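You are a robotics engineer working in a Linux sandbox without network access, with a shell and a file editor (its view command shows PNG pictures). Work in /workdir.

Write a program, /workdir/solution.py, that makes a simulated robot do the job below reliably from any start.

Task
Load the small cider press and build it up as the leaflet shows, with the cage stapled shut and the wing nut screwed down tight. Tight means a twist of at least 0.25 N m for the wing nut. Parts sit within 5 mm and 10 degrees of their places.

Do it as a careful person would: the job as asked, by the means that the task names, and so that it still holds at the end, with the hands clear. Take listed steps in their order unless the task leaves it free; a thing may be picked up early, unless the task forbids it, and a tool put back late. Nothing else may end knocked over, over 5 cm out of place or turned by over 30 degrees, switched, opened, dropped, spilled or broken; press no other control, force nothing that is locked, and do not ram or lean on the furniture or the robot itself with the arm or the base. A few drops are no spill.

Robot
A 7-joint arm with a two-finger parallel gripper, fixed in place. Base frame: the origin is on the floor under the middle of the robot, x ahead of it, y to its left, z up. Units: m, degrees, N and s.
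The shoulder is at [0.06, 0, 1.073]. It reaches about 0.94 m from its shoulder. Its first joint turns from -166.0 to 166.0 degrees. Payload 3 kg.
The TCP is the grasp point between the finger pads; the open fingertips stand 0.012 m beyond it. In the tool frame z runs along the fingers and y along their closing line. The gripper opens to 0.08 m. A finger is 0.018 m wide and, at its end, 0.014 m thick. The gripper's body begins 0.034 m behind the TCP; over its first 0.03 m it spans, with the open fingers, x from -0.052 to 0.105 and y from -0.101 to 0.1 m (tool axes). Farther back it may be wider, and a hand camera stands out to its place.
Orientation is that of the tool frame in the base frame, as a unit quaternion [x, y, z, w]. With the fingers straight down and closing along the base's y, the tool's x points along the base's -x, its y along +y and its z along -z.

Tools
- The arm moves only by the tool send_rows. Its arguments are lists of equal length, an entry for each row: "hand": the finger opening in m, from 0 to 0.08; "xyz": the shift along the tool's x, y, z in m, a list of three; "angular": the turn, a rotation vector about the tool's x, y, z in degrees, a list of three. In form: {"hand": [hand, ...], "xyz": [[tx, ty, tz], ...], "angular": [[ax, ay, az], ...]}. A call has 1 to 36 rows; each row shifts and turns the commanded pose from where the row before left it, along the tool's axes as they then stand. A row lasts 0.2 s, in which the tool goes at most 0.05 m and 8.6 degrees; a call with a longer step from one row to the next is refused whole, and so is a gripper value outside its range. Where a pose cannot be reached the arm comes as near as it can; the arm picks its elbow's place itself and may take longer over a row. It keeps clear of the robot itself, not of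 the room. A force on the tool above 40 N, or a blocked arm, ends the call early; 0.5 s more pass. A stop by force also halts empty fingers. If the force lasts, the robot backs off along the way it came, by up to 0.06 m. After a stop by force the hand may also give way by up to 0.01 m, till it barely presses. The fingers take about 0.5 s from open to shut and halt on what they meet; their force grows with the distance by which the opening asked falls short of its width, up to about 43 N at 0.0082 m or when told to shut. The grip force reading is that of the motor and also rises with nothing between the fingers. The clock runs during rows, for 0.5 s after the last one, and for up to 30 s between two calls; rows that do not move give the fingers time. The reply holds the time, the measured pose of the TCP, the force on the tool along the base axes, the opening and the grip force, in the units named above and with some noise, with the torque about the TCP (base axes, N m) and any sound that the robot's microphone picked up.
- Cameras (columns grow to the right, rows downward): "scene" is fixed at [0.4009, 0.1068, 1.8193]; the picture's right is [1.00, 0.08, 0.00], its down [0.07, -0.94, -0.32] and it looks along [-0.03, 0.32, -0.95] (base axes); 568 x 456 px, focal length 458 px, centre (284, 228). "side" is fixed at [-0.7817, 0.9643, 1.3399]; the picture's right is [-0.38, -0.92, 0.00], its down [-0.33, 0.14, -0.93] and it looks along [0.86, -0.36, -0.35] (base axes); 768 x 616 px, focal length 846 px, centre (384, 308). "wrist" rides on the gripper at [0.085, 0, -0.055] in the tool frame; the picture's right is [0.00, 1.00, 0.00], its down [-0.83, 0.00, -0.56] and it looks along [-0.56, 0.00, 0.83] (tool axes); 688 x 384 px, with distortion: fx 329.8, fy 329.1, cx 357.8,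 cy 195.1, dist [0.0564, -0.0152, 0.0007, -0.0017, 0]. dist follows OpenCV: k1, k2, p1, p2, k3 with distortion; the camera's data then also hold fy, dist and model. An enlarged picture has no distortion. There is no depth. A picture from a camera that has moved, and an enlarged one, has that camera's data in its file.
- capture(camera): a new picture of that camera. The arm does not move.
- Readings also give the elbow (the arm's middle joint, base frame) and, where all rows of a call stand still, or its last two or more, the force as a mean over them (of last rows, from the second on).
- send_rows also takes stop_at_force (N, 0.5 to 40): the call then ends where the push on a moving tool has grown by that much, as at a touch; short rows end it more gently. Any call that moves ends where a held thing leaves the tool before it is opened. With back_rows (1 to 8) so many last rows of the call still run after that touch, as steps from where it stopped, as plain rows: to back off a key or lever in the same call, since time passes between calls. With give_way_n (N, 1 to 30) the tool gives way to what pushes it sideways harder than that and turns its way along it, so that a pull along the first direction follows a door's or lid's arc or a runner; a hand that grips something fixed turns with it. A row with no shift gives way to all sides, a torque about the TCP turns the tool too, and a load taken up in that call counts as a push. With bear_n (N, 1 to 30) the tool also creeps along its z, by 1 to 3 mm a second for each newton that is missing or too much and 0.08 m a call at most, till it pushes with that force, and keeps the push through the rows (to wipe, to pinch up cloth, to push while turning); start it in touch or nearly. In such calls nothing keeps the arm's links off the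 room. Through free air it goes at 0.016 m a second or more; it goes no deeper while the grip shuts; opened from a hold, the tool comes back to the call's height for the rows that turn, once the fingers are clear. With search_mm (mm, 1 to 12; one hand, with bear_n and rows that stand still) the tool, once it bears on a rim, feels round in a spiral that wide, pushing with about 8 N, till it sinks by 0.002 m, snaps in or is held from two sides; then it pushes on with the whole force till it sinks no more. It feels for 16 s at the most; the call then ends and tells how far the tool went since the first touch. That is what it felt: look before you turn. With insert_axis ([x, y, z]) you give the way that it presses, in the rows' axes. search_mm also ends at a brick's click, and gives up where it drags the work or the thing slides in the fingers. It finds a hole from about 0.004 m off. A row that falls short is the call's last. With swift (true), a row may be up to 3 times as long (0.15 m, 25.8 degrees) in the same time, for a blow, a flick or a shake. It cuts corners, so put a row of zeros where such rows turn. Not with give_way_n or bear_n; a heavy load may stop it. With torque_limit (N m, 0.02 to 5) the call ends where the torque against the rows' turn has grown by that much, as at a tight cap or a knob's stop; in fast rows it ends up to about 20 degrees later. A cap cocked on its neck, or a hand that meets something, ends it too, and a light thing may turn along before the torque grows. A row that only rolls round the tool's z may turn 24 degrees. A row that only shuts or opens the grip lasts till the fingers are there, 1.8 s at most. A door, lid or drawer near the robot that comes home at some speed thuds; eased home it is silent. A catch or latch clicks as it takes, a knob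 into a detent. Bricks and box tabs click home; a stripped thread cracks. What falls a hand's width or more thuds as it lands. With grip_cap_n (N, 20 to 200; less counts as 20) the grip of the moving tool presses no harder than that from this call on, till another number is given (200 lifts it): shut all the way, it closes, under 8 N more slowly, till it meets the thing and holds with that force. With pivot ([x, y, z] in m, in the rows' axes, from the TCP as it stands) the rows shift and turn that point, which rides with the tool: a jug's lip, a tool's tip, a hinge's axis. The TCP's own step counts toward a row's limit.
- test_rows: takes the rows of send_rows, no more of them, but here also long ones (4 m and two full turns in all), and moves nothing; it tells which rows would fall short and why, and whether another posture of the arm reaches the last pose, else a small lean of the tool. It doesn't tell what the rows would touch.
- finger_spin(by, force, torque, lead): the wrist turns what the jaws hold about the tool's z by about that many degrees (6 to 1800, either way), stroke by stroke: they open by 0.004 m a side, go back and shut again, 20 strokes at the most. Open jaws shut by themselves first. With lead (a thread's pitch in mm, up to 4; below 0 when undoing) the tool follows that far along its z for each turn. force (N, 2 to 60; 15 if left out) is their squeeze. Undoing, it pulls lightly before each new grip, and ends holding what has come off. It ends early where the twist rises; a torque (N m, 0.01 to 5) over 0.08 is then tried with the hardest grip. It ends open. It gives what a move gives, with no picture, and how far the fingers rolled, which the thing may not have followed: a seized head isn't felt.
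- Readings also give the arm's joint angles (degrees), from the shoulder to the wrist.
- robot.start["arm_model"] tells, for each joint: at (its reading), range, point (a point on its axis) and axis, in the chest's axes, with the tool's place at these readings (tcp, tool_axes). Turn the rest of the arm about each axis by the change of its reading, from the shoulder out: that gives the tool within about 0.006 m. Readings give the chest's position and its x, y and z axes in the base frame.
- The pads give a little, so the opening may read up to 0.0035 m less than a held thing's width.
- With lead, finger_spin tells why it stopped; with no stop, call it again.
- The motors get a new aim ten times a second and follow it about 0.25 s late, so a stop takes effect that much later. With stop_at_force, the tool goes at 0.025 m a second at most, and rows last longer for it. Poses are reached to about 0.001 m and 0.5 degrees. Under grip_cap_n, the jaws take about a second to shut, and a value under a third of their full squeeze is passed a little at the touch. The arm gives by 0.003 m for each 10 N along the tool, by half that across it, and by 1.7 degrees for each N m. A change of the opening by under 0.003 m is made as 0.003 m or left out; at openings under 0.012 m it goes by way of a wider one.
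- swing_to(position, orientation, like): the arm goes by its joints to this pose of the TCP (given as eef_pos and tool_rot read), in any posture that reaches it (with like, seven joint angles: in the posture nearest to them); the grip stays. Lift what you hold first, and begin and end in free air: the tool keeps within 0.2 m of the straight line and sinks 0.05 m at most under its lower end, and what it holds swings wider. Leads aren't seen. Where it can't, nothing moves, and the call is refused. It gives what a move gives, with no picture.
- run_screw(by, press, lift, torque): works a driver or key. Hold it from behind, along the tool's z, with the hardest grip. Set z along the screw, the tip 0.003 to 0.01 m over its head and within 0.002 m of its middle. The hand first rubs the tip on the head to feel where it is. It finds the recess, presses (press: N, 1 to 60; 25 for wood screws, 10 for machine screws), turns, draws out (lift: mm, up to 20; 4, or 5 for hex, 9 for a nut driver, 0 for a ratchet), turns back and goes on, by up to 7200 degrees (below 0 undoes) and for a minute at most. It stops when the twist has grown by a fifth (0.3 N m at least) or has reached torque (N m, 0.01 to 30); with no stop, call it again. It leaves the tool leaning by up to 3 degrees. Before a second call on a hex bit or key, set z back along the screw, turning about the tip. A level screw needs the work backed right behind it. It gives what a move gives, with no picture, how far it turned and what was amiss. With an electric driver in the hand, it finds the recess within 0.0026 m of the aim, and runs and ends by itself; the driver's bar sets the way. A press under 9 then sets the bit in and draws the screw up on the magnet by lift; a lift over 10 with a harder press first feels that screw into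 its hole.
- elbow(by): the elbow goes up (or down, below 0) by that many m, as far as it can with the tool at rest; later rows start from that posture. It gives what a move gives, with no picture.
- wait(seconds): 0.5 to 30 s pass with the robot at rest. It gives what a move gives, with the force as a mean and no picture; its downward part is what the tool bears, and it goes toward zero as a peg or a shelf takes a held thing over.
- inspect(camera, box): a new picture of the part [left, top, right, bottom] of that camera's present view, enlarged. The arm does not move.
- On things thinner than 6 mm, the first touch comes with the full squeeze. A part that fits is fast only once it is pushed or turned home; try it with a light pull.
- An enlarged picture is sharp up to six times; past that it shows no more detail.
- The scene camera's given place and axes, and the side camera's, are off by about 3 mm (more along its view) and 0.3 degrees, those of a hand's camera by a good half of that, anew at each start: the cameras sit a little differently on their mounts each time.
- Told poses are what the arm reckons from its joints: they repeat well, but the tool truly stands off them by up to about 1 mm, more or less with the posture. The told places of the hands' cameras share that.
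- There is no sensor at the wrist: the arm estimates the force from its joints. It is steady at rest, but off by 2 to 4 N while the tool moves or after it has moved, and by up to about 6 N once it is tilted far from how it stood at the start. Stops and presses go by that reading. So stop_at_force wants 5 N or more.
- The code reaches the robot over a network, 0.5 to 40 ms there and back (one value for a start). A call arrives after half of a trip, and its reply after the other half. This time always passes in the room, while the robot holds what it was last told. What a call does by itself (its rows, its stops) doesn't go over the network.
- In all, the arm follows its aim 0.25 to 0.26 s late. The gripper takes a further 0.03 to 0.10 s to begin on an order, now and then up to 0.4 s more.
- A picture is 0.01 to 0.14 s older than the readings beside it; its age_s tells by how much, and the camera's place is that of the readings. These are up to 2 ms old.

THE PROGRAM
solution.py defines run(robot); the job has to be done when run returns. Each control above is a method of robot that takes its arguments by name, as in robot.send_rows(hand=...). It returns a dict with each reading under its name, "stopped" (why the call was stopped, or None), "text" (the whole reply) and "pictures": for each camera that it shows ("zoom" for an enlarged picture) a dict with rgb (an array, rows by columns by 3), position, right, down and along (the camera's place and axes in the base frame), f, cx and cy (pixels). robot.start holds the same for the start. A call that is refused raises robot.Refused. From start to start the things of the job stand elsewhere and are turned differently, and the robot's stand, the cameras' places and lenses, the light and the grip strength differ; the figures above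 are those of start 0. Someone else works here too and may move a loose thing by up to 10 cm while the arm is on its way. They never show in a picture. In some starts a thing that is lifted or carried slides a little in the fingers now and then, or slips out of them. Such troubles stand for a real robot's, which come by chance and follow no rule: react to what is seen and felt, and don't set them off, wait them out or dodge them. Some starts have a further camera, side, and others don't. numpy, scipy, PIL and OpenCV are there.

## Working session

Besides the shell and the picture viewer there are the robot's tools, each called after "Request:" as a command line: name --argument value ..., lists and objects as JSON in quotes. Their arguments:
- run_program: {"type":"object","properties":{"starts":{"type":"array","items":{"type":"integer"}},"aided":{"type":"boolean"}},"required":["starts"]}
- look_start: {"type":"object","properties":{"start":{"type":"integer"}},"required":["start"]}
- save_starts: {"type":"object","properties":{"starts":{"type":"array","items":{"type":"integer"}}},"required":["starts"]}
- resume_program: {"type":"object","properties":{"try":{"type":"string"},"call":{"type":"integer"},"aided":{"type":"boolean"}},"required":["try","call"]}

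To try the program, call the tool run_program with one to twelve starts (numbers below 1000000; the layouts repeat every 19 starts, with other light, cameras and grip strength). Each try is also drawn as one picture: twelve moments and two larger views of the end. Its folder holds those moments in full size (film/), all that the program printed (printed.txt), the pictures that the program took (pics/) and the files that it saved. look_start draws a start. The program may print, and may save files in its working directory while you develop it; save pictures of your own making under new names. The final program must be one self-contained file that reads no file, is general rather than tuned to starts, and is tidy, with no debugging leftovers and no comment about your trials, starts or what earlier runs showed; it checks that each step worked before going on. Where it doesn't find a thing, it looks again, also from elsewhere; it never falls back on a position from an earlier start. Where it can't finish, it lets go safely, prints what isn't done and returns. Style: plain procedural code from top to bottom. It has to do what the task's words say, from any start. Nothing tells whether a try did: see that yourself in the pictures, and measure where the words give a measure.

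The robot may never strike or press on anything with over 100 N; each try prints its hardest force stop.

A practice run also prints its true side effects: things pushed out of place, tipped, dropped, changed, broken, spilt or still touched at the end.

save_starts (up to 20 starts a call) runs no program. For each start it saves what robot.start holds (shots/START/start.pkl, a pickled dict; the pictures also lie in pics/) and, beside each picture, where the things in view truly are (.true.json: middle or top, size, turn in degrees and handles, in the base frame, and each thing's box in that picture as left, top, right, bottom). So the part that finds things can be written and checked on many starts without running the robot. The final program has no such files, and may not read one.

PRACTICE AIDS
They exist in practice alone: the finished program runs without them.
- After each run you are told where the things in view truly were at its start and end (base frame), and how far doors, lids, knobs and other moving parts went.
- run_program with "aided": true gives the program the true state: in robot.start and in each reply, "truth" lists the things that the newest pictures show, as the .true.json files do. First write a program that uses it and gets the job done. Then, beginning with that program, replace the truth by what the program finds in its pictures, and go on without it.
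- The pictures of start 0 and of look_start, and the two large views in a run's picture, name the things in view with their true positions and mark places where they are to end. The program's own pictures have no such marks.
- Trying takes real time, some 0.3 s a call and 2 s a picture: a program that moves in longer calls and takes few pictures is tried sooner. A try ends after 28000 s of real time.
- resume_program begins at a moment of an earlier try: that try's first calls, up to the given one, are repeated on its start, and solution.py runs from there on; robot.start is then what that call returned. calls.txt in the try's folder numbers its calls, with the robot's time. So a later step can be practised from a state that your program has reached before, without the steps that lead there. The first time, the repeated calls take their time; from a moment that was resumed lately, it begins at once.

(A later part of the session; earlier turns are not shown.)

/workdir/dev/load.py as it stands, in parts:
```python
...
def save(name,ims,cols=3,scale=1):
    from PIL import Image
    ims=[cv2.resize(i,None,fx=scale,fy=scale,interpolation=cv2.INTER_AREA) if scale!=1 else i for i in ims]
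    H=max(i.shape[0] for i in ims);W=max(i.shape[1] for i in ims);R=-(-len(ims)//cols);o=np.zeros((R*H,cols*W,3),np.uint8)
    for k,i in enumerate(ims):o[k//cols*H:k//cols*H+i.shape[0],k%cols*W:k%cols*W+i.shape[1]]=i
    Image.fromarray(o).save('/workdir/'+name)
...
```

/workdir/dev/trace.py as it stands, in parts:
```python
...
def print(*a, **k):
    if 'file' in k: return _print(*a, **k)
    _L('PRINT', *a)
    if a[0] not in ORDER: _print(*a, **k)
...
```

View /tmp/m104.png

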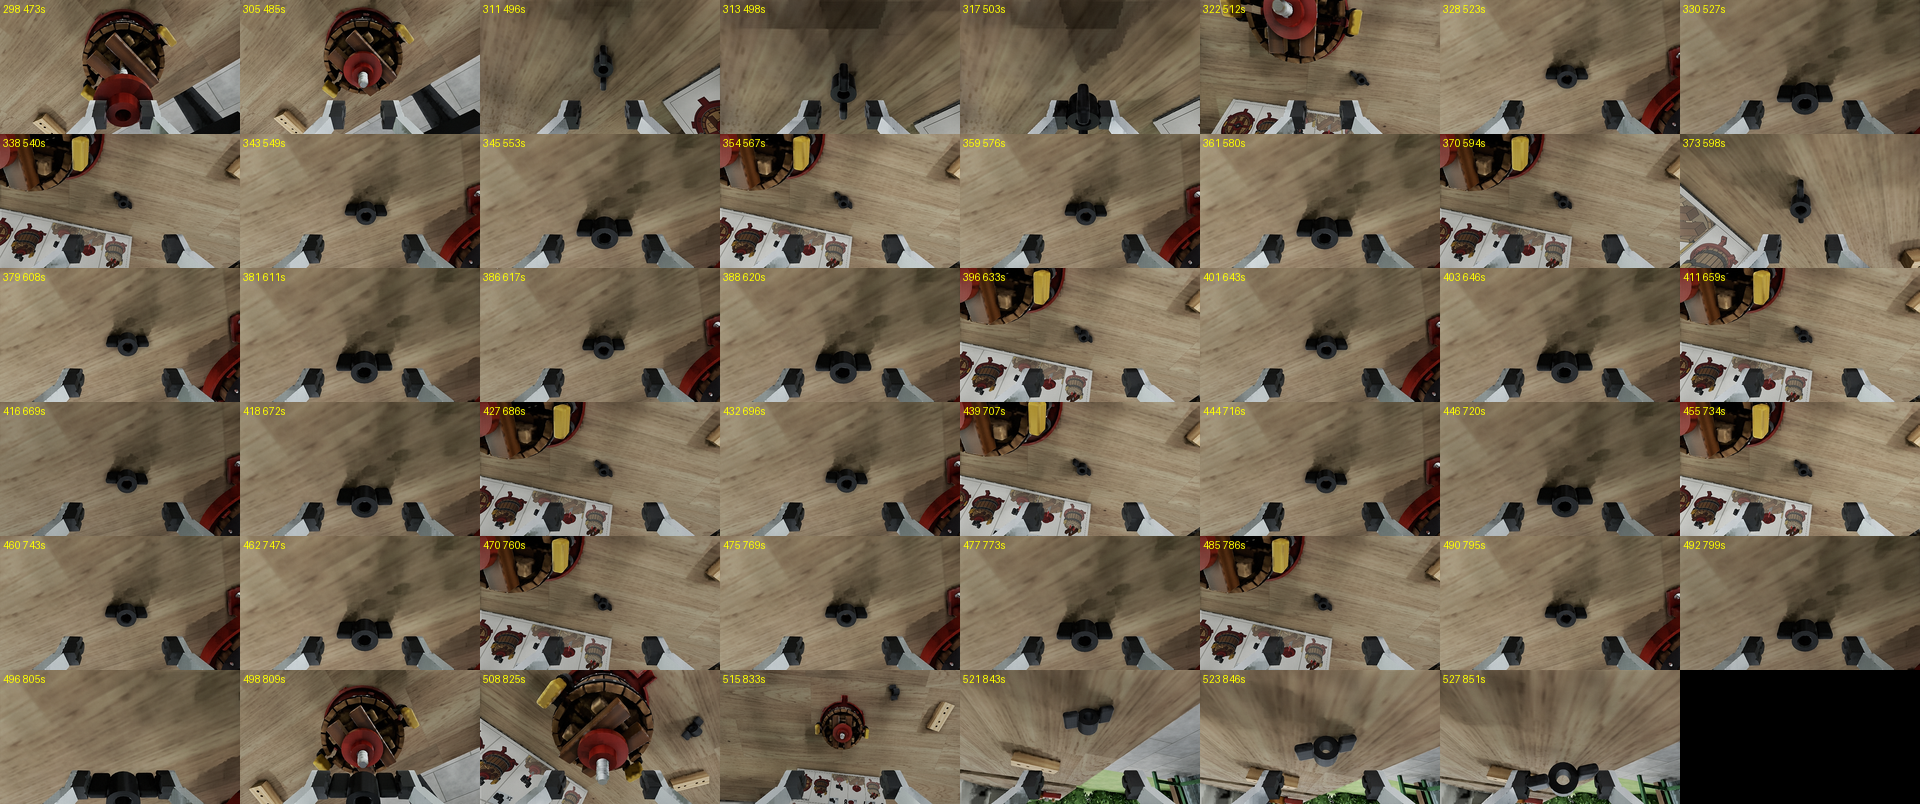

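View /tmp/m107.png

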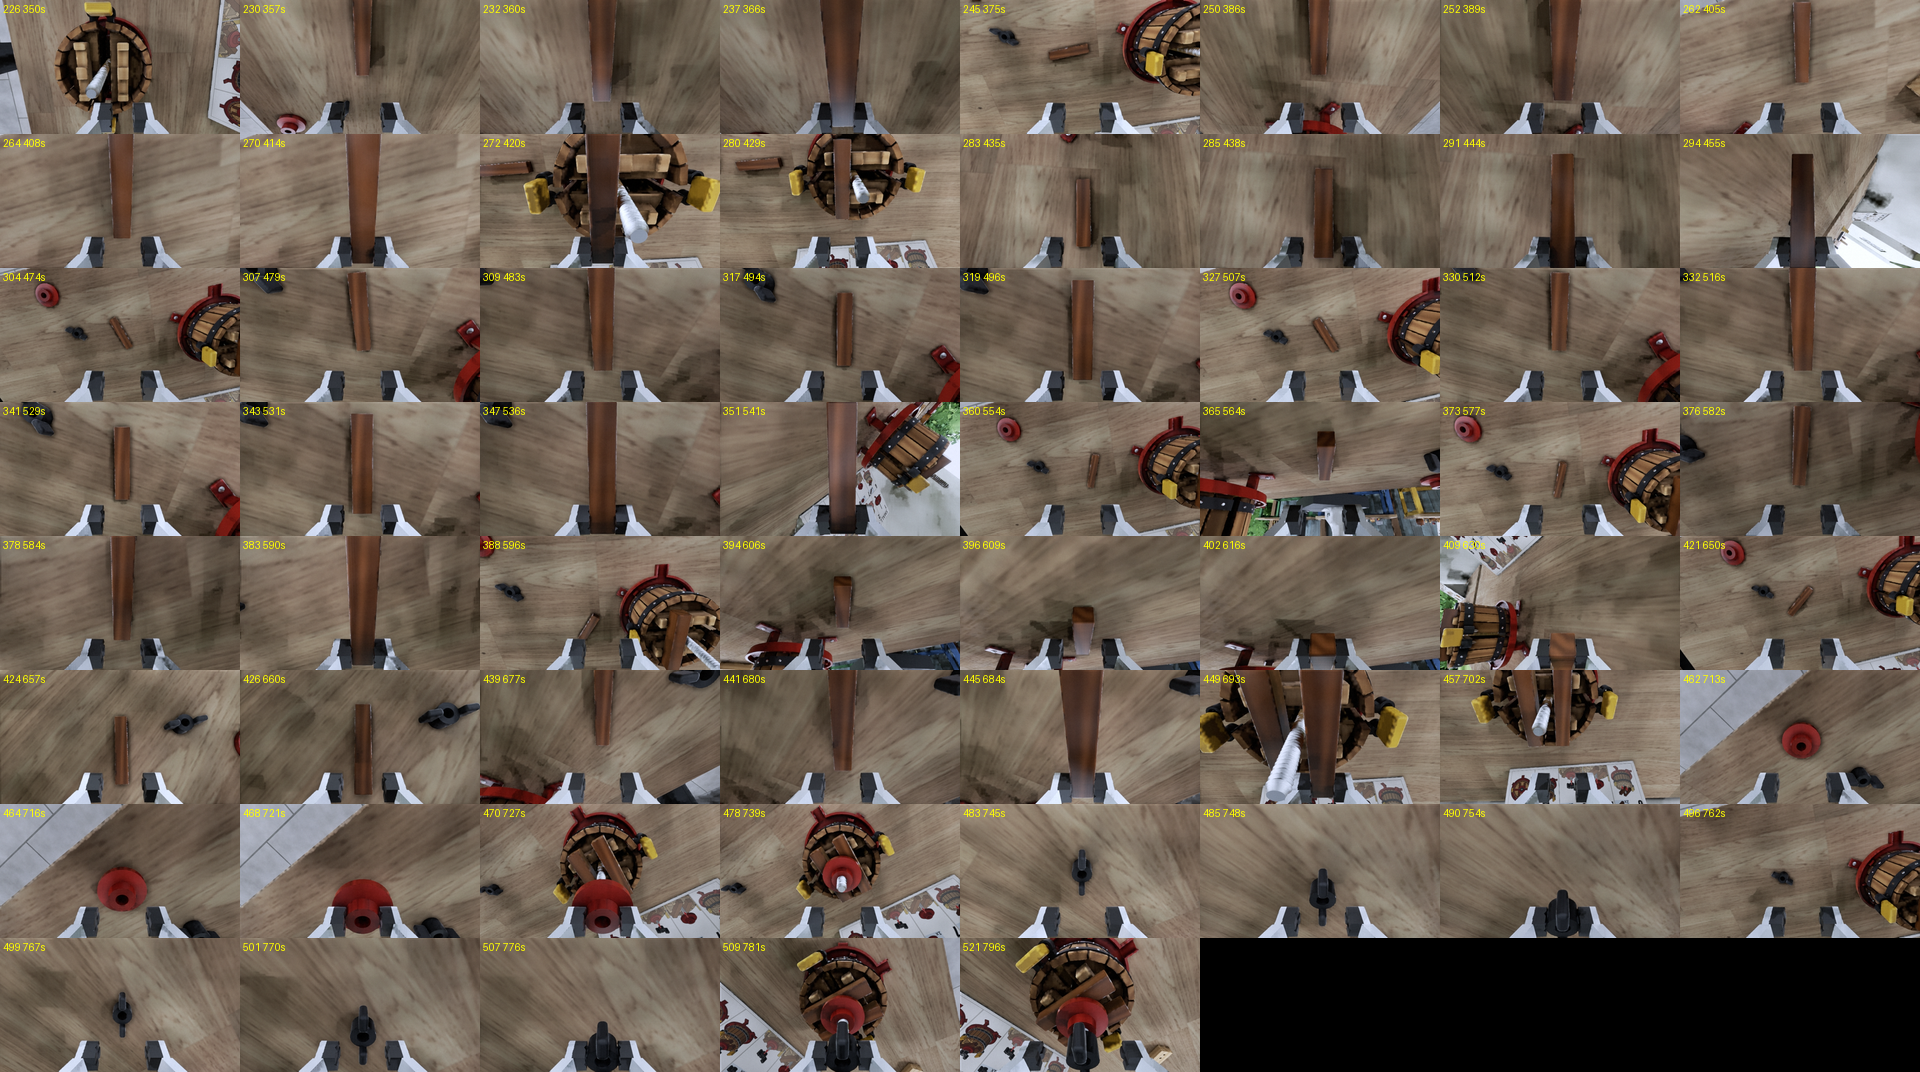

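```bash
cd /workdir && python3 - <<'E'
import glob, os, re
from PIL import Image, ImageDraw
s=104
d=f'runs/067_start{s}'
calls=[l.split() for l in open(d+'/calls.txt')]
ins=[(int(c[0]),float(c[1])) for c in calls if c[3]=='inspect']
fs=sorted(glob.glob(d+'/pics/*_zoom.png'))
m={i[0]:f for f,i in zip(fs,ins)}
sel=[313,330,373,492,496,498,508,521,527]
print([(k,os.path.basename(m[k])) for k in sel], Image.open(m[330]).size)
cols=3; W,H=620,346
M=Image.new('RGB',(cols*W,H*3))
for k,c in enumerate(sel):
    im=Image.open(m[c]).convert('RGB').resize((W,H),Image.LANCZOS).point(lambda v:int(255*(v/255)**0.7)); ImageDraw.Draw(im).text((3,3),f'{c}',fill='yellow')
    M.paste(im,(W*(k%cols),H*(k//cols)))
M.save(f'/tmp/m{s}b.png')
E
sed -n '317,345p;490,560p' runs/067_start104/calls.txt | tr '\n' ';'; sed -n 1,60p src/f_plan.py
```

```text
[(313, '351_zoom.png'), (330, '369_zoom.png'), (373, '414_zoom.png'), (492, '539_zoom.png'), (496, '543_zoom.png'), (498, '545_zoom.png'), (508, '555_zoom.png'), (521, '569_zoom.png'), (527, '575_zoom.png')] (688, 382)
317 503.4 s inspect;318 507.7 s send_rows;319 508.6 s send_rows;320 509.6 s send_rows;321 512.3 s send_rows;322 512.3 s inspect;323 518.8 s send_rows;324 519.9 s swing_to;325 520.9 s swing_to;326 521.9 s swing_to;327 522.9 s send_rows;328 522.9 s inspect;329 526.6 s send_rows;330 526.7 s inspect;331 529.4 s send_rows;332 530.2 s send_rows;333 531.7 s send_rows;334 532.9 s send_rows;335 537.4 s send_rows;336 538.5 s swing_to;337 539.6 s swing_to;338 539.6 s inspect;339 546.3 s send_rows;340 547.3 s swing_to;341 548.4 s swing_to;342 549.1 s send_rows;343 549.1 s inspect;344 552.8 s send_rows;345 552.9 s inspect;490 795.0 s inspect;491 798.6 s send_rows;492 798.7 s inspect;493 801.6 s send_rows;494 803.0 s send_rows;495 805.0 s send_rows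;496 805.0 s inspect;497 809.2 s send_rows;498 809.3 s inspect;499 811.0 s send_rows;500 813.5 s send_rows;501 814.8 s send_rows;502 816.4 s send_rows;503 817.5 s send_rows;504 821.0 s send_rows;505 821.7 s send_rows;506 824.2 s send_rows;507 825.0 s send_rows;508 825.0 s inspect;509 826.9 s send_rows;510 828.0 s send_rows;511 829.0 s send_rows;512 830.8 s send_rows;513 831.9 s swing_to;514 833.0 s swing_to;515 833.0 s inspect;516 838.8 s send_rows;517 839.9 s swing_to;518 840.8 s swing_to;519 841.8 s swing_to;520 843.1 s send_rows;521 843.1 s inspect;522 845.9 s send_rows;523 845.9 s inspect;524 847.9 s send_rows;525 849.3 s send_rows;526 851.3 s send_rows;527 851.3 s inspect;528 856.1 s send_rows;529 857.2 s swing_to;530 858.2 s swing_to;531 859.3 s swing_to;532 860.3 s swing_to;533 860.4 s inspect;534 861.7 s send_rows;535 863.9 s send_rows;536 865.5 s send_rows;537 866.2 s send_rows;538 867.8 s send_rows;539 868.9 s send_rows;540 872.1 s send_rows;541 873.0 s send_rows;542 875.5 s send_rows;543 876.3 s send_rows;544 876.3 s inspect;545 878.6 s send_rows;546 879.6 s send_rows;547 880.7 s send_rows;548 884.1 s send_rows;549 886.0 s send_rows;550 886.0 s inspect;551 889.0 s send_rows;552 889.9 s send_rows;553 890.9 s send_rows;554 892.0 s send_rows;555 895.0 s send_rows;556 896.9 s send_rows;557 896.9 s inspect;558 899.8 s send_rows;559 900.7 s send_rows;560 901.9 s send_rows;

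# ---------------------------------------------------------------- choosing grasps

ORDER = ('bundle', 'cage', 'staple', 'board', 'block', 'plate', 'nut')

# Where the parts go in the press: x and z in mm; a second one goes opposite the first.
PLACES = dict(bundle=(0, FLOOR), cage=(0, FLOOR), staple=(EYE_X, FLOOR + EYE_TOP), board=(0, FLOOR + 62),
              block=(19.1, FLOOR + 94), plate=(0, FLOOR + 114), nut=(0, FLOOR + 145))
COUNTS = dict(bundle=2, cage=2, staple=2, board=2, block=2, plate=1, nut=1)

# The way into the press, as offsets (mm) from the place. The hand stops at the first and looks, and goes straight down from the last.
# A cage half pushes its bundle home, and comes down well clear of the tray's rib.
WAYS_IN = dict(
    bundle=[(0, 6, 28), (0, 3, 14), (0, 0, 9)],
    cage=[(0, 7, 24), (0, 5, 16), (0, -3, 15), (0, -3, 7), (0, 2, 6.5)],
    staple=[(0, 0, 30), (0, 0, 24)],
    board=[(0, 4, 42), (0, 0, 34)],
    block=[(0, 0, 16), (0, 0, 9)],
    plate=[(0, 0, 57), (0, 0, 51)],
    nut=[(0, 0, 22), (0, 0, 16)])

# Where the fingers can hold a part: the point (mm), the direction of the pads' faces, the width (mm) and a cost.
HOLDS = dict(
    bundle=[((0, 31, 52), 0, 46, 0)] + [((x, 30.5, 56), 0, 45, 0.3) for x in (-19, 19)],
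    cage=[((*spun(np.array([0, 61.2]), a), 86), a, 9, abs(a) / 40) for a in SLAT_ANGLES[1:-1]],
    staple=[((0, 0, 16), 0, 28, 0), ((0, 0, 22.5), 90, 10, 0.5)],
    board=[((x, 25, 32), 0, 14, abs(x) / 50) for x in (-32, -19.3, 0, 19.3, 32)] + [((0, 25, 44.7), 90, 16, 3)],
    block=[((0, y, 19.5), 90, 18, abs(y) / 50) for y in (-38, -30, -21, 0, 21, 30, 38)],
    plate=[((0, 0, 22.5), a, 28, 0) for a in range(0, 180, 20)],
    nut=[((0, 0, 16), 0, 26, 0), ((0, 0, 19), 90, 58, 1.5)])
# The same for a part that has fallen over: a point between the pads (mm), the line that they close along, and the width (mm).
PINCHES = dict(
    bundle=[((x, y, 31), (0, 0, 1), 61) for x, y in ((-33, 33), (33, 33), (-33, 19), (33, 19), (0, 42), (0, 18))],
    cage=[((*spun(np.array([0, 61.2]), a), z), (*spun(np.array([0, 1]), a), 0), 8) for a in SLAT_ANGLES[[0, -1]] for z in (38, 52)]
    + [((x, 11, 78.6), (0, 0, 1), 13) for x in (-79, 79)],
    staple=[((0, 0, 15), (0, 1, 0), 28), ((0, 4, 18), (1, 0, 0), 10)],
    board=[((x, 30, 6), (0, 1, 0), 47) for x in (-15, 0, 15)] + [((0, 49, 6), (0, 0, 1), 12)]
    + [((0, 36.5, 18.3), (0, 0.68, -0.73), 51)],
    block=[((0, y, z), line, width) for y in (-39, -27, 27, 39) for z, line, width in ((19.5, (1, 0, 0), 18), (10, (0, 0, 1), 20))],
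    plate=[((0, 0, 4), (*line, 0), 56) for line in circle(1, corners=12)[:6]] + [((0, 20, 4), (0, 0, 1), 8)],
    nut=[((0, 0, 19), (*spun(np.array([1, 0]), a), 0), 58) for a in (0, 12, -12)] + [((x, 0, 19), (0, 0, 1), 22) for x in (-23, 23)])
# Each part's centre of mass (mm), and the ways of lying (see DOWNS) from which it is more easily righted than from the others.
BALANCE = dict(bundle=(0, 28, 31), cage=(0, 38, 48), staple=(0, 0, 10), board=(0, 26, 11.7), block=(0, 0, 10), plate=(0, 0, 7), nut=(0, 0, 12.5))
HANDIER = dict(cage=[(0, 1, 0)], staple=[(1, 0, 0), (-1, 0, 0)], board=[(0, -0.92, 0.4)], block=[(0, 1, 0), (0, -1, 0)],
               nut=[(0.3, 1, 0), (-0.3, 1, 0)])
BOARD_TILT = (0, -0.79, -0.62)  # a board is let go so that it is balanced on the bench and on the lower finger, which is then drawn out
DRAW_BACK = 0.06  # how far the fingers go back from a part that is to roll over
NO_BETTER = 10  # the cost of setting a fallen part down as it lay
LEANS = (0, 9, -9, 17, -17, 24, -24, 31, -31, 38, -38, 45, -45, 52, 60)
TIPS = [(0, angle) for angle in (0, 4, -4, 8, -8, 12, -12)]
TURNS = [(angle, 0) for angle in (0, 20, -20, 35, -35, 48, -48, 58, -58)]
# Ways to slide a part: where the fingers go (0 is behind it, more is on its top), and their yaw from its way and their lean.
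SLIDES = [*product([0], range(0, 360, 30), (0, 20, 40, -17, -28)), *product((0.85, 0.7, 0.55, 0.3), (0, 30, -30), (0, -17, -28)),
          *product((0.85, 0.7, 0.55, 0.3), (180, 150, 210), (20, 40))]
FIRST_ROLL, LAST_ROLL = -135, 45  # of the last joint, in screwing


def places_of(w, kind):
    x, z = PLACES[kind]
```

View /tmp/m104b.png

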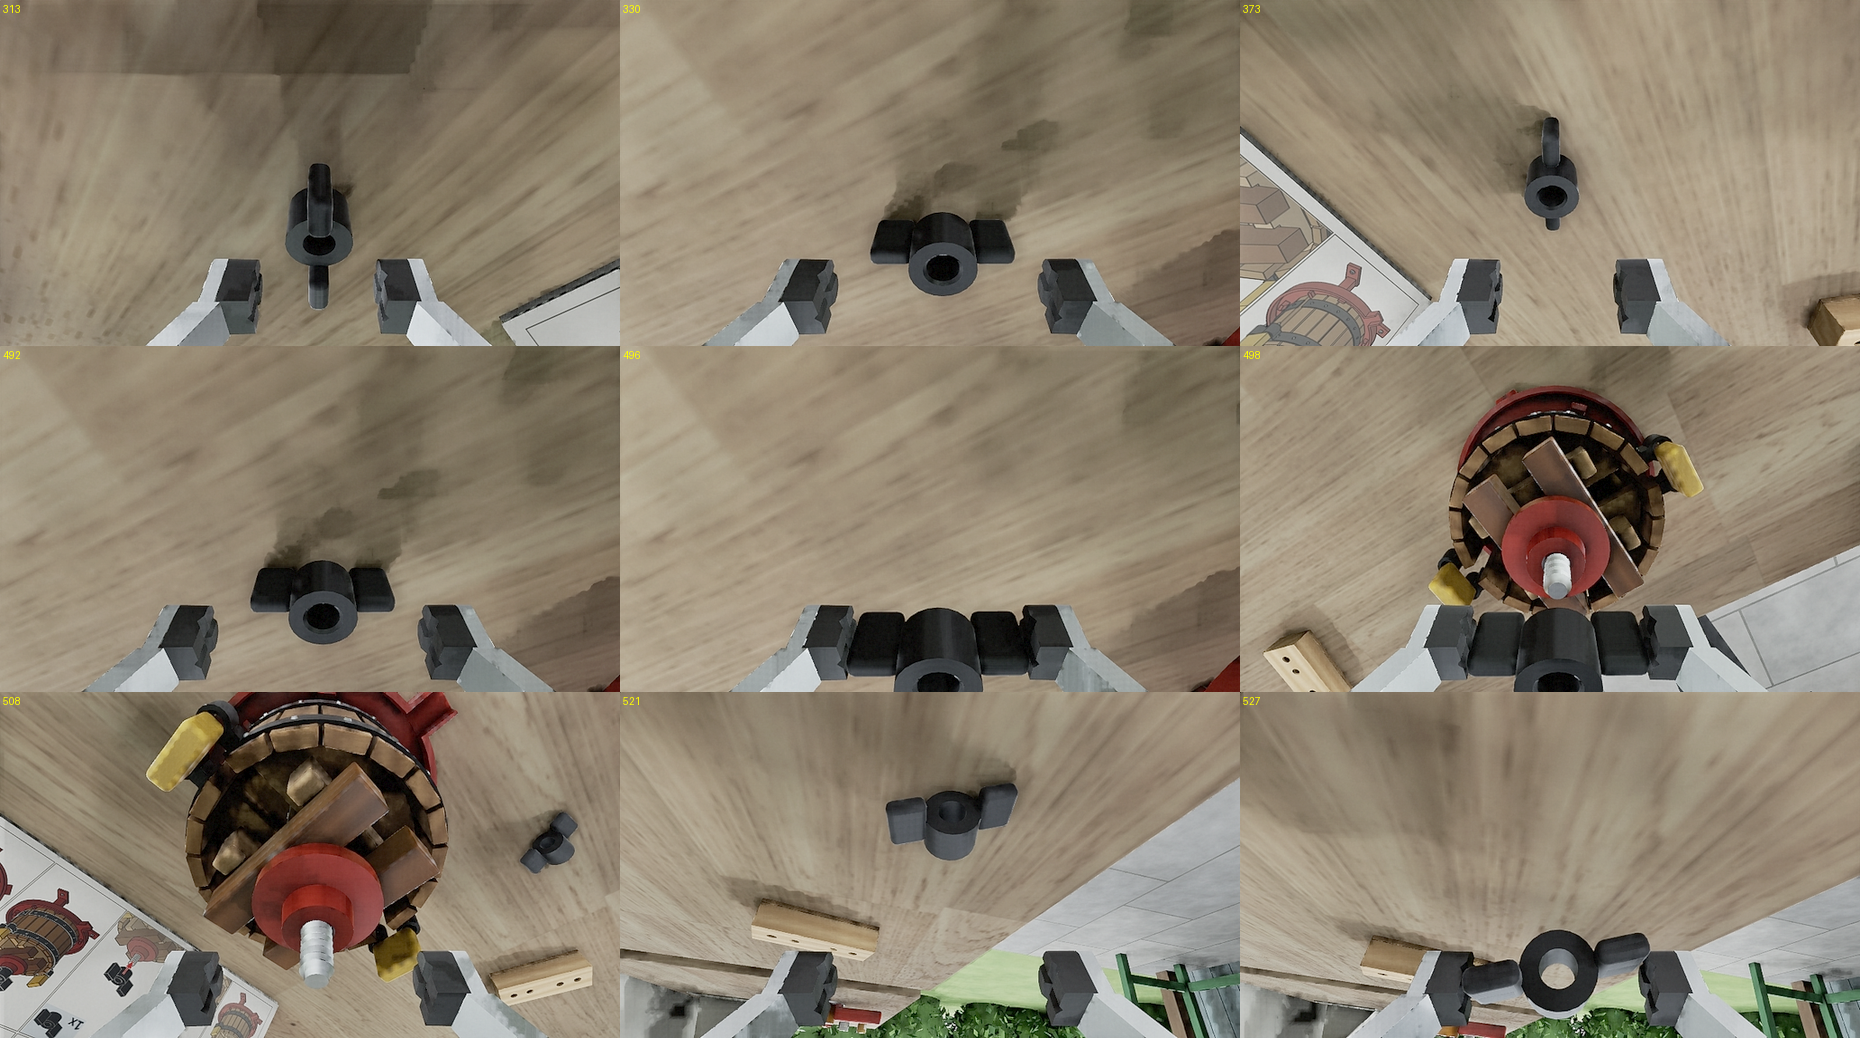

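```bash
cd /workdir && cat src/e_find.py
```

```text
# ---------------------------------------------------------------- finding things

# Log red/green, log green/blue and log green of each thing against the bench's wood: the mean and the spread.
COLOURS = {
    'press': ((0.75, -0.1, -0.8), (0.25, 0.12, 0.5)), 'plate': ((0.73, -0.12, -0.75), (0.22, 0.1, 0.4)),
    'leaflet': ((-0.19, -0.22, 0.5), (0.07, 0.08, 0.5)), 'nut': ((-0.2, -0.25, -1.1), (0.11, 0.13, 0.5)),
    'bundle': ((-0.02, 0.25, 0.42), (0.06, 0.07, 0.35)), 'cage': ((0.12, 0.13, -0.2), (0.08, 0.13, 0.5)),
    'block': ((0.21, 0.07, -0.46), (0.08, 0.11, 0.45)), 'board': ((0.065, 0.14, 0.1), (0.06, 0.06, 0.45)),
    'holder': ((0.02, 0.12, 0.37), (0.055, 0.06, 0.3)), 'staple': ((0.05, 0.63, 0.15), (0.11, 0.2, 0.6)),
    'bench': ((0, 0.02, 0), (0.08, 0.08, 0.6)), 'iron': ((-0.2, -0.25, -1.15), (0.15, 0.18, 0.6)),
}
# How a part that has fallen over may lie: the direction of its frame that then points down.
DOWNS = dict(bundle=[(0, -1, 0), (0, 1, 0)], cage=[(0, 1, 0), (0, -1, 0)], staple=[(1, 0, 0), (0, 1, 0)],
             board=[(0, 0, 1), (0, 0.73, 0.68), (0, -0.92, 0.4)], block=[(1, 0, 0), (0, 1, 0)], plate=[(0, 0, 1), (1, 0, 0)],
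             nut=[(0.3, 1, 0), (0, 1, 0), (-0.3, 1, 0), (0, 0.67, 0.74)])
FARTHEST = 1.02  # nothing farther from the robot's middle could be reached
SYMMETRY = dict(plate=10, nut=180, block=180, holder=180, staple=180)


def likeness(view, kind):
    """From 0 to 1, how much each pixel has the colour of a kind of thing."""
    if 'tones' not in view:
        tones = view['log'] @ np.float32([[1, 0, 0], [-1, 1, 1], [0, -1, 0]])
        some = tones[::4, ::4].reshape(-1, 3)
        wood = some[(some[:, 0] > 0) & (some[:, 0] < 0.4) & (some[:, 1] > 0.12) & (some[:, 1] < 0.45)]
        view['tones'] = tones - np.median(wood if len(wood) > 50 else some, axis=0)
    mean, spread = np.float32(COLOURS[kind])
    return np.exp(-0.5 * (((view['tones'] - mean) / spread) ** 2).sum(2))


def bench_mask(view):
    """The hull of the largest wooden face in a picture."""
    wood = cv2.morphologyEx((likeness(view, 'bench') > 0.3).astype(np.uint8), cv2.MORPH_OPEN, np.ones((7, 7)))
    outlines = cv2.findContours(wood, cv2.RETR_EXTERNAL, cv2.CHAIN_APPROX_SIMPLE)[0]
    if view['camera'] == 'wrist' or not outlines:
        return np.ones_like(wood)
    return cv2.dilate(cv2.fillConvexPoly(wood * 0, cv2.convexHull(max(outlines, key=cv2.contourArea)), 1), np.ones((15, 15)))


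def silhouette(view, bodies):
    """The pixels that some bodies cover, as far as they lie ahead of the camera."""
    mask = np.zeros(view['rgb'].shape[:2], np.uint8)
    for points in (apply(pose, solid) for shape, pose in bodies for solid in shape['solids']):
        depths = (points - view['pose'][:3, 3]) @ view['pose'][:3, 2] - 0.02
        ahead, behind = np.flatnonzero(depths > 0)[:, None], depths <= 0
        cuts = points[ahead] + (points[behind] - points[ahead]) * (depths[ahead] / (depths[ahead] - depths[behind]))[..., None]
        if len(ahead):
            pixels = project(view, np.vstack([points[~behind], *cuts]))
            cv2.fillConvexPoly(mask, cv2.convexHull(np.clip(pixels, -30000, 30000).astype(np.int32)), 1)
    return mask > 0


def sample(image, pixels):
    return cv2.remap(image, (pixels - 0.5).astype(np.float32), None, cv2.INTER_LINEAR)


def edge_field(view):
    """The direction of the edges as a doubled angle, near 1 in length where they are strong."""
    if 'field' not in view:
        slope = (cv2.Sobel(view['log'], -1, 1, 0) + 1j * cv2.Sobel(view['log'], -1, 0, 1)) / 8
        field = (slope ** 2).sum(2) / ((np.abs(slope) ** 2).sum(2) + 0.045 ** 2)
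        blur = 1.3 * max(1, pixels_per_mm(view, on_level(view, view['centre'], BENCH + 0.03)[0]))
        view['field'] = cv2.GaussianBlur(np.dstack([field.real, field.imag]).astype(np.float32), (0, 0), blur)
    return view['field']


def grid(reach, step):
    line = np.arange(-reach, reach + step / 2, step)
    return np.stack([*np.meshgrid(line, line), np.zeros((len(line), len(line)))], axis=2)


def shifts_within(reach, step):
    return grid(reach, step).reshape(-1, 3)


def colour_spots(view, kind, centre, reach, others, count, height=None):
    """The places on the bench, about a centre, that have most of a thing's colour."""
    shape, step = SHAPES[kind], 4 * MM
    points = grid(reach, step) + [*centre[:2], BENCH + (0.7 * shape['high'][2] if height is None else height)]
    free, pixels = bench_mask(view) * ~silhouette(view, [*others, *view['hand']]), project(view, points)
    colour, edges = (cv2.GaussianBlur(sample(image * free, pixels), (0, 0), 0.25 * shape['radius'] / step)
                     for image in (likeness(view, kind), np.linalg.norm(edge_field(view), axis=2) ** 2))
    amount = colour * np.sqrt(edges) * (np.linalg.norm(points[..., :2], axis=2) < FARTHEST)
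    spots = []
    while len(spots) < count and amount.max() > 0.01:
        spots.append(points.reshape(-1, 3)[amount.argmax()])
        amount[np.linalg.norm(points - spots[-1], axis=2) < 0.7 * shape['radius']] = 0
    return spots


def match_edges(view, shape, poses, shifts, others=(), count=1):
    """Of all the poses with all the shifts, the few that lay most of a shape's edges on the picture's."""
    found, covered = [], silhouette(view, [*others, *view['hand']]).astype(np.float32)
    for pose in poses:
        points, _, normals, outline = seen_edges(view, shape, pose, most=220)
        if len(points) > 10:
            pixels = project(view, shifts[:, None] + points)
            doubled = np.c_[normals[:, 0] ** 2 - normals[:, 1] ** 2, 2 * normals.prod(1)] * (0.5 + outline[:, None])
            field = sample(edge_field(view), pixels) * (1 - sample(covered, pixels))[..., None]
            marks = np.einsum('spk,pk->s', field, doubled) / (0.5 + outline).sum()
            found.append((marks.max(), shift(*shifts[marks.argmax()]) @ pose))
    return [pose for _, pose in sorted(found, key=lambda f: -f[0])[:count]]


def evidence(view, kind, pose, others=()):
    """From 0 to 1, how well a picture bears out a thing at a pose, by its outlines and its colour."""
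    shape = SHAPES[kind]
    pixels, eye = np.argwhere(silhouette(view, [(shape, pose)]).T) + 0.5, view['pose'][:3, 3]
    pixels = pixels[::1 + len(pixels) // 400]
    distance = np.linalg.norm(apply(pose, shape['middle']) - eye) - 0.4 * shape['radius']
    points = eye + distance * unit(on_level(view, pixels, BENCH) - eye)
    seen = ~np.any([hidden(points, eye, *other) for other in [*others, *view['hand']]] + [np.zeros(len(points))], axis=0)
    if seen.sum() < max(30, 0.3 * len(seen)):
        return 0.0
    colour = sample(likeness(view, kind), pixels[None, seen]).mean() / (0.3 if kind == 'holder' else 0.4)
    mark = edge_support(view, shape, pose, others) * min(1, colour)
    if kind == 'cage':
        eyes = apply(pose, np.vstack([level(circle(5.4, x, EYE_Y, 12), EYE_TOP) for x in (-EYE_X, EYE_X)]) * MM)
        mark *= 0.6 + sample(likeness(view, 'iron'), project(view, eyes)[None]).mean()
    return mark


def has_room(shape, pose, others):
    """Whether a thing could be at a pose: it doesn't cut into the others, nor is it one of them over again."""
    middles = [(other, apply(inverse(other_pose) @ pose, shape['middle'])) for other, other_pose in others]
    return clearance([(shape, pose)], others, 0) > -0.006 and all(
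        np.linalg.norm(middle - other['middle']) > 0.012 and gap_to_points(other, middle[None], 0.001) > 0 for other, middle in middles)


def search(view, kind, centre, reach, others, downs):
    """Where a thing of a kind most likely lies on the bench about a centre, in one of some attitudes: (evidence, pose)."""
    shape = SHAPES[kind]
    shifts = shifts_within(0.45 * shape['radius'] + 0.006, 2.5 * MM)
    best = 0.0, None
    for spot in colour_spots(view, kind, centre, reach, others, 5):
        for down in downs:
            upright = down[2] < -0.9
            turns = np.arange(0, SYMMETRY.get(kind, 360) if upright or kind == 'block' else 360, np.clip(0.4 / shape['radius'], 6, 10))
            poses = [shift(*spot[:2], BENCH) @ turn(z=angle) @ resting(kind, down) for angle in turns]
            poses = [fit(view, shape, pose, others) for pose in match_edges(view, shape, poses, shifts, others, 3)]
            if kind == 'cage' and upright and poses:
                poses += [fit(view, shape, poses[0] @ turn(z=angle), others) for angle in SLAT_ANGLES[[2, 3, 5, 6]]]
            found = [(evidence(view, kind, pose, others) * (1 if upright else 0.95), pose) for pose in poses if has_room(shape, pose, others)]
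            best = max([best, *found], key=lambda f: f[0])
        if best[0] > 0.6:
            break
    return best


def find_parts(view, kinds, centre, reach, others, least, fallen_too):
    """Find things of these kinds. The surest are taken first, so that they don't distract from the rest."""
    found, missing = [], list(kinds)
    for needed in np.arange(0.5, least - 0.01, -0.1):
        for kind in list(missing):
            downs = [UPRIGHT] * (kind != 'staple') + DOWNS.get(kind, []) * fallen_too
            mark, pose = search(view, kind, centre, reach, others + [body(thing) for thing in found], downs)
            if mark > needed:
                found.append(dict(kind=kind, pose=pose))
                missing.remove(kind)
    return found


def find_press(view, chain, centre, reach):
    """The press by its red tray, with its spout on the robot's side; None if the picture doesn't show it."""
    shape = SHAPES['press']
    for spot in colour_spots(view, 'press', centre, reach, [], 1, FLOOR * MM):
        poses = [shift(*spot[:2], BENCH) @ turn(z=angle) for angle in bearing(chain, spot)[0] - 90 + np.arange(-88, 89, 4)]
        pose = match_edges(view, shape, poses, shifts_within(0.02, 2.5 * MM))[0]
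        pose = fit(view, shape, pose)
        if evidence(view, 'press', pose) > 0.2:
            return pose
    return None


def find_edge(view, press):
    """How far before the press the bench ends."""
    distances = np.arange(0.12, 0.45, 0.002)
    points = np.array([[[x, -y, 0] for x in np.linspace(-0.4, 0.4, 80)] for y in distances])
    wood = np.median(sample(likeness(view, 'bench'), project(view, apply(press, points))), axis=1)
    return distances[np.cumsum(wood - wood[:20].mean() / 2).argmax()]


def find_leaflet(view, press):
    """The leaflet that stands behind the press: (evidence, pose)."""
    shape, paper = SHAPES['leaflet'], cv2.GaussianBlur(likeness(view, 'leaflet'), (0, 0), 2)
    along, up = np.linspace(-0.2, 0.2, 30), np.linspace(0.05, 0.6, 8)
    inside = np.vstack([level(np.c_[along, 0 * along + 0.006], 0.012), *[np.outer(up, [0, 0.135, 0.27]) + [x, 0, 0] for x in (-0.203, 0.203)]])
    outside = np.vstack([level(np.c_[along, 0 * along - 0.008], 0), *[np.outer(up, [0, 0.135, 0.27]) + [x, 0, 0] for x in (-0.219, 0.219)]])
    shifts = grid(0.3, 5 * MM)[40:100].reshape(-1, 3) @ press[:3, :3].T
    found = []
    for angle in range(-30, 31, 2):
        pose = press @ shift(y=0.2) @ turn(z=angle)
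        marks = sum(sign * sample(paper, project(view, shifts[:, None] + apply(pose, points))).mean(1)
                    for sign, points in ((1, inside), (-1, outside)))
        found.append((marks.max(), shift(*shifts[marks.argmax()]) @ pose))
    mark, pose = max(found, key=lambda f: f[0])
    return mark, fit(view, shape, pose, spreads=(4, 3, 2))
```

```bash
cd /workdir && cat src/g_look.py; cat dev/load.py; cat runs/067_start104/pics/369_zoom.json
```

```text
# ---------------------------------------------------------------- looking

LOOSE = ('plate', 'bundle', 'bundle', 'holder', 'board', 'board', 'cage', 'cage', 'block', 'block', 'nut', 'staple', 'staple')


def require(done, what):
    if not done:
        raise RuntimeError(what)


def scene_aim(w):
    lens = w['lens']['scene']
    return lens['position'] + lens['along'] * (BENCH - lens['position'][2]) / lens['along'][2]


def park(w):
    """Take the arm out of the scene camera's view of the bench."""
    middle = bearing(w['chain'], scene_aim(w))[0]
    azimuth = middle - 100 * (1 if middle > 0 else -1)
    return travel(w, tool_pose(apply(shift(*w['chain']['points'][0]) @ turn(z=azimuth), [0.42, 0, 0.08]), azimuth + 180))


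def look_at(w, point, distance, choices):
    """Aim the wrist camera at a point, by the first of some (yaw from the robot's line, lean) that it can reach."""
    for yaw, lean in choices:
        tool = tool_pose([0, 0, 0], bearing(w['chain'], point)[0] + yaw, lean)
        tool[:3, 3] = point - apply(tool @ w['mount'], [0, 0, distance])
        if posture(w['chain'], tool) is not None and clearance(gripper(tool, 0.08), obstacles_of(w)) > 0.017 and travel(w, tool):
            return True
    return False


def staples_in(holder):
    return [holder @ shift(0, y * MM, 26 * MM) for y in (-28, 28)]


def measure_press(w):
    """Look at the press from three sides, to place it exactly and to learn how the wrist camera sits."""
    shape, press, views = SHAPES['press'], w['press']['pose'], []
    for yaw in (90, 180, 270):
        if look_at(w, apply(press, [0, 0, 0.08]), 0.33, [(yaw, 15), (yaw, 0), (yaw + 0.3 * (180 - yaw), 0)]):
            views.append(wrist_view(w, apply(press, shape['corners'])))
    require(len(views) > 1, 'the press cannot be looked at')
    press = match_edges(views[1], shape, [press], shifts_within(0.018, MM))[0]
    w['mount_error']['wrist'], press = calibrate(views, press)
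    require(min(edge_support(view, shape, press) for view in views) > 0.5, 'the press is not where it was seen')
    correction = shift(*(press - w['press']['pose'])[:3, 3])
    told = camera_pose(w['lens']['scene'])
    w['mount_error']['scene'] = inverse(told) @ correction @ told
    for thing in w['things']:
        thing['pose'] = correction @ thing['pose']
    w['press']['pose'] = press


def bench_view(w):
    park(w)
    return scene_view(w, scene_aim(w) + level(circle(0.62), 0))


def survey(w):
    """Find the press, the leaflet and the parts."""
    for yaw in (180, 90, 270):
        view = bench_view(w)
        press = find_press(view, w['chain'], scene_aim(w), 0.5)
        if press is None and look_at(w, scene_aim(w), 0.55, product([yaw], (15, 0, 30))):
            press = find_press(wrist_view(w), w['chain'], scene_aim(w), 0.5)
        if press is not None:
            break
    require(press is not None, 'the press is not to be seen')
    w.update(press=dict(kind='press', pose=press), edge=find_edge(view, press))
    w['things'] = [w['press'], dict(kind='leaflet', pose=find_leaflet(view, press)[1])]
    find_missing(w, view, press[:3, 3], 0.62, 0.3, False)
    w['bench'] = cv2.convexHull(np.float32(np.vstack([apply(pose, shape['corners']) for shape, pose in obstacles_of(w)])[:, :2]))
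    measure_press(w)


def others_in_view(w, thing):
    """All that may hide a thing, with what the hand holds."""
    return obstacles_of(w, [thing]) + (carried(w, w['tool'])[3:] if thing is not w['held'] else [])


def refit(w, view, thing, reach=0.008):
    """Place a thing anew if the picture shows it near its last place. Returns how well it does, or 0."""
    shape, others = SHAPES[thing['kind']], others_in_view(w, thing)
    centre = shift(*middle_of(thing))
    turned = [centre @ turn(z=angle) @ inverse(centre) @ thing['pose'] for angle in (-6, -3, 0, 3, 6)]
    poses = [thing['pose'], *match_edges(view, shape, turned, shifts_within(reach, max(MM, reach / 14)), others, 2)]
    poses = [fit(view, shape, pose, others) for pose in poses]
    mark, pose = max(((edge_support(view, shape, pose, others), pose) for pose in poses), key=lambda f: f[0])
    if mark < 0.45:
        return 0
    thing['pose'] = pose
    return mark


def shows(w, view, thing, least):
    """Whether a picture shows a thing, in shape and colour, close to where it is thought to be. It is placed anew if so."""
    return bool(refit(w, view, thing)) and evidence(view, thing['kind'], thing['pose'], others_in_view(w, thing)) > least


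def find_near(w, view, thing):
    """Place a loose thing by a wrist picture, also if it has been moved. One that isn't in it is marked as lost."""
    last, others = thing['pose'], others_in_view(w, thing)
    mark = refit(w, view, thing, 0.008 if in_press(w, thing) else 0.025)
    if mark < 0.7 and on_bench(w, thing):
        found, pose = search(view, thing['kind'], apply(last, SHAPES[thing['kind']]['middle']), 0.14, others, [down_of(thing)])
        if found > max(0.5, 1.1 * evidence(view, thing['kind'], thing['pose'], others)):
            thing['pose'], mark = pose, found
    if thing['kind'] == 'plate':
        thing['pose'] = thing['pose'] @ turn(z=-yaw_of(inverse(last) @ thing['pose']) * (abs(last[2, 2]) > 0.9))
    thing['lost'] = not mark or (mark < 0.8 and evidence(view, thing['kind'], thing['pose'], others) < 0.2)
    if thing['lost'] and thing['kind'] == 'staple' and not (fallen(thing) or in_press(w, thing)):
        for other in loose(w, ['holder', 'staple']):
            other['lost'] = True
    return not thing['lost']


def missing_kinds(w):
    kinds = list(LOOSE)
    for thing in w['things']:
        if thing['kind'] in kinds:
            kinds.remove(thing['kind'])
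    return kinds


def find_missing(w, view, centre, reach, least=0.5, fallen_too=True):
    """Add the missing things that a picture shows: on the bench about a centre, in the staples' holder, or in the press."""
    w['things'] += find_parts(view, [kind for kind in missing_kinds(w) if kind != 'staple'], centre, reach, obstacles_of(w), least, fallen_too)
    seats = [('staple', pose) for holder in loose(w, ['holder']) for pose in staples_in(holder['pose'])]
    if view['camera'] == 'wrist':
        seats += [(kind, place) for kind in [k for k in ORDER if free_places(w, k)][:1] for place in free_places(w, kind)]
    for kind, seat in seats:
        thing = dict(kind=kind, pose=seat)
        taken = any(np.linalg.norm(middle_of(other) - middle_of(thing)) < 0.012 for other in loose(w, [kind]))
        if kind in missing_kinds(w) and not taken and shows(w, view, thing, 0.35):
            w['things'].append(dict(thing, placed=kind != 'nut' and in_press(w, thing) and sits_at(thing, seat)))
    if fallen_too and 'holder' not in missing_kinds(w):
        w['things'] += find_parts(view, [kind for kind in missing_kinds(w) if kind == 'staple'], centre, reach, obstacles_of(w), least, True)


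def forget(w, things):
    w['things'] = [thing for thing in w['things'] if not any(thing is other for other in things)]


def look_over(w, point, yaw, least=0.5):
    """Look for the missing things about a point with the wrist camera. One that fell may have pushed its neighbours."""
    if missing_kinds(w) and look_at(w, point, 0.3, product((yaw, yaw + 40, yaw - 40), (15, 0, -15))):
        view = wrist_view(w)
        near = [thing for thing in loose(w) if on_bench(w, thing) and np.linalg.norm(middle_of(thing) - point) < 0.1]
        forget(w, [thing for thing in near if not refit(w, view, thing, 0.025)])
        find_missing(w, view, point, 0.2, least)


def look_round(w):
    """Look for what is lost or missing: where it was, then with the scene camera, then all over the bench."""
    lost = [thing for thing in w['things'] if thing.get('lost')]
    rise(w, max(0.01, BENCH + 0.16 - w['aim'][2, 3]))
    forget(w, lost)
    for yaw, thing in product((180, 270, 90), lost[:2]):
        look_over(w, middle_of(thing), yaw)
    for yaw, least in ((180, 0.5), (90, 0.3)):
        if missing_kinds(w):
            find_missing(w, bench_view(w), w['press']['pose'][:3, 3], 0.62, least)
        for x, y in product((0, 0.3, -0.3), (0, -0.2, 0.2)):
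            look_over(w, apply(w['press']['pose'], [x, y, 0]), yaw, least + 0.1 * (least < 0.5))
    require(not missing_kinds(w), f"not found: {', '.join(missing_kinds(w))}")


def see_hold(w, view):
    """Find how the held part sits in the fingers. Returns whether the picture shows it there.

    Its distance from the camera is the least sure, so that is left as it was unless it has clearly changed, as when the part sinks.
    """
    held, tool = w['held'], view['tool']
    shape, last = SHAPES[held['kind']], tool @ held['in_hand']
    poses = [last]
    for _ in range(2):
        poses = [fit_motion(view, [(shape, pose)], tool, (5, 0.7, 5, 1.5, 8, 2)) @ pose for pose in poses]
        mark, best = max(((edge_support(view, shape, pose), pose) for pose in poses), key=lambda f: f[0] - apart(f[1], last)[1] / 150)
        if mark > 0.7:
            break
        slides = shifts_within(0.012, 1.5 * MM)[:, [0, 2, 1]] @ tool[:3, :3].T
        poses = [best, *match_edges(view, shape, [tool @ turn(y=angle) @ held['in_hand'] for angle in range(-24, 25, 4)], slides, count=4),
                 *match_edges(view, shape, [last], slides)]
    steady = fit_motion(view, [(shape, last)], tool @ turn(y=-50), (5, 0.7, 0.03, 1.5, 8, 2)) @ last
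    sunk = apply(steady, shape['middle'])[2] - apply(best, shape['middle'])[2] > 0.002
    if apart(steady @ inverse(held['in_hand']), tool)[0] < 0.0018 and edge_support(view, shape, steady) > mark - (0.04 if sunk else 0.15):
        best = steady
    if mark > 0.4:
        held['in_hand'] = inverse(tool) @ best
    return mark > 0.4


def see_press(w, view, kind=None):
    """Move the press, with all that is in it, to where this picture shows it: the arm's own error differs with its posture.

    Then the parts of a kind in it, if one is given, are placed one by one.
    """
    group = [thing for thing in w['things'] if thing is w['press'] or thing.get('placed')]
    motion = fit_motion(view, [body(thing) for thing in group], w['press']['pose'], (0.5, 0.5, 0.01, 0.01, 0.01, 0.01),
                        carried(w, w['tool'])[3:], (1.5, 1, 0.7, 0.5))
    for thing in group:
        thing['pose'] = motion @ thing['pose']
    for thing in group:
        if thing['kind'] == kind:
            thing['pose'] = fit(view, *body(thing), others_in_view(w, thing), (0.5, 0.5, 0.01, 0.01, 0.01, 0.5), (1.5, 1, 0.7, 0.5))


def sits_at(thing, place):
    middle = apply(place, SHAPES[thing['kind']]['middle'])
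    turned = abs(wrap(yaw_of(thing['pose']) - yaw_of(place))) * (thing['kind'] != 'plate')
    most, angle = dict(bundle=(0.0055, 6), cage=(0.003, 2), staple=(0.0036, 8)).get(thing['kind'], (0.0036, 6))  # a bundle has yet to be pushed home
    return np.linalg.norm(middle_of(thing) - middle) < most and turned < angle
import glob,sys,pickle,json
for _f in sorted(glob.glob('/workdir/src/*.py')): exec(compile(open(_f).read(),_f,'exec'))
NAMES={'pulp bundle':('bundle',31),'cage half':('cage',34.4),'cage staple':('staple',0),'half-moon board':('board',31),'press block':('block',0),'pressure plate':('plate',0),'wing nut':('nut',0),'staple block':('holder',0)}
def from_truth(t):
    k,o=NAMES[t['name']]
    return dict(kind=k,pose=shift(t['centre'][0],t['centre'][1],t['foot_top_z'][0]+(0.021 if k=='staple' else 0))@turn(z=t['yaw'])@shift(y=-o*MM))
def truth(s):
    T={}
    for c in ['scene','wrist','side']:
        for t in json.load(open(f'/workdir/shots/{s}/pics/000_{c}.true.json'))['things']:T[(t['name'],tuple(t['centre']))]=t
    L=[from_truth(t) for t in T.values() if t['name']!='staple block']
    st=[t for t in L if t['kind']=='staple'];h=between(st[0]['pose'],st[1]['pose'],.5);h[2,3]=.74
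    return L+[dict(kind='holder',pose=h)]
def start(s): return pickle.load(open(f'/workdir/shots/{s}/start.pkl','rb'))
def views(s):
    f=sorted(glob.glob(f'/workdir/runs/*_start{s}/views.pkl'))[-1];d=pickle.load(open(f,'rb'))
    for v in d['V'].values(): v['log']=cv2.GaussianBlur(np.log(v['rgb'].astype(np.float32)+15),(0,0),0.7)
    return d
def save(name,ims,cols=3,scale=1):
    from PIL import Image
    ims=[cv2.resize(i,None,fx=scale,fy=scale,interpolation=cv2.INTER_AREA) if scale!=1 else i for i in ims]
    H=max(i.shape[0] for i in ims);W=max(i.shape[1] for i in ims);R=-(-len(ims)//cols);o=np.zeros((R*H,cols*W,3),np.uint8)
    for k,i in enumerate(ims):o[k//cols*H:k//cols*H+i.shape[0],k%cols*W:k%cols*W+i.shape[1]]=i
    Image.fromarray(o).save('/workdir/'+name)
def draw(view,bodies,im=None,col=(0,255,0),k=1,r=0):
    im=cv2.resize(view['rgb'],None,fx=k,fy=k,interpolation=cv2.INTER_CUBIC) if im is None else im
    for sh,p in bodies:
        px=seen_edges(view,sh,p,most=2000)[1]*k
        for x,y in px.astype(int): im[y:y+1+(k>1),x:x+1+(k>1)]=col
    return im
def world(s):
    FX=pickle.load(open('/workdir/dev/fixed.pkl','rb'))[s];st=start(s)
    P=dict(kind='press',pose=pickle.load(open('/workdir/dev/press.pkl','rb'))[s])
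    w=dict(edge=.238,chain=arm_chain(st),held=None,grasps={},press=P,things=[P,dict(kind='leaflet',pose=FX['leaflet'])]+truth(s),opening=.08)
    w['bench']=cv2.convexHull(np.vstack([apply(t['pose'],SHAPES[t['kind']]['corners'])[:,:2] for t in w['things']]).astype(np.float32))
    read_arm(w,st);w['aim']=w['tool'];return w
def vload(run,i):
    d=pickle.load(open(sorted(glob.glob(f'/workdir/runs/{run}*/v{i:03d}.pkl'),key=len)[0],'rb'));d['rgb']=cv2.imdecode(d['png'],1)
    d['log']=cv2.GaussianBlur(np.log(d['rgb'].astype(np.float32)+15),(0,0),0.7);d['hand']=fingers(d['tool'],d['width']) if 'tool' in d else []
    return d
def vbodies(v): return [(SHAPES[t['kind']],v['tool']@t['in_hand'] if i in v['held'] else t['pose']) for i,t in enumerate(v['things'])]
def vdraw(v,k=1):
    im=cv2.resize(v['rgb'],None,fx=k,fy=k,interpolation=cv2.INTER_CUBIC);B=vbodies(v)
    for i,(sh,p) in enumerate(B):
        for x,y in (seen_edges(v,sh,p,B[:i]+B[i+1:]+v['hand'],most=900)[1]*k).astype(int): im[y,x]=(0,255,0)
    return im
def show(run,ids,cols=3,over=True,k=1): save('a.png',[vdraw(vload(run,i),k) if over else vload(run,i)['rgb'] for i in ids],cols)
{"position": [0.8986, 0.1693, 0.8546], "right": [-0.4345, -0.9006, 0.0026], "down": [-0.8142, 0.3941, 0.4265], "along": [-0.3851, 0.1832, -0.9045], "f": 333.2, "cx": 351.5, "cy": 194.2, "age_s": 0.096}
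```

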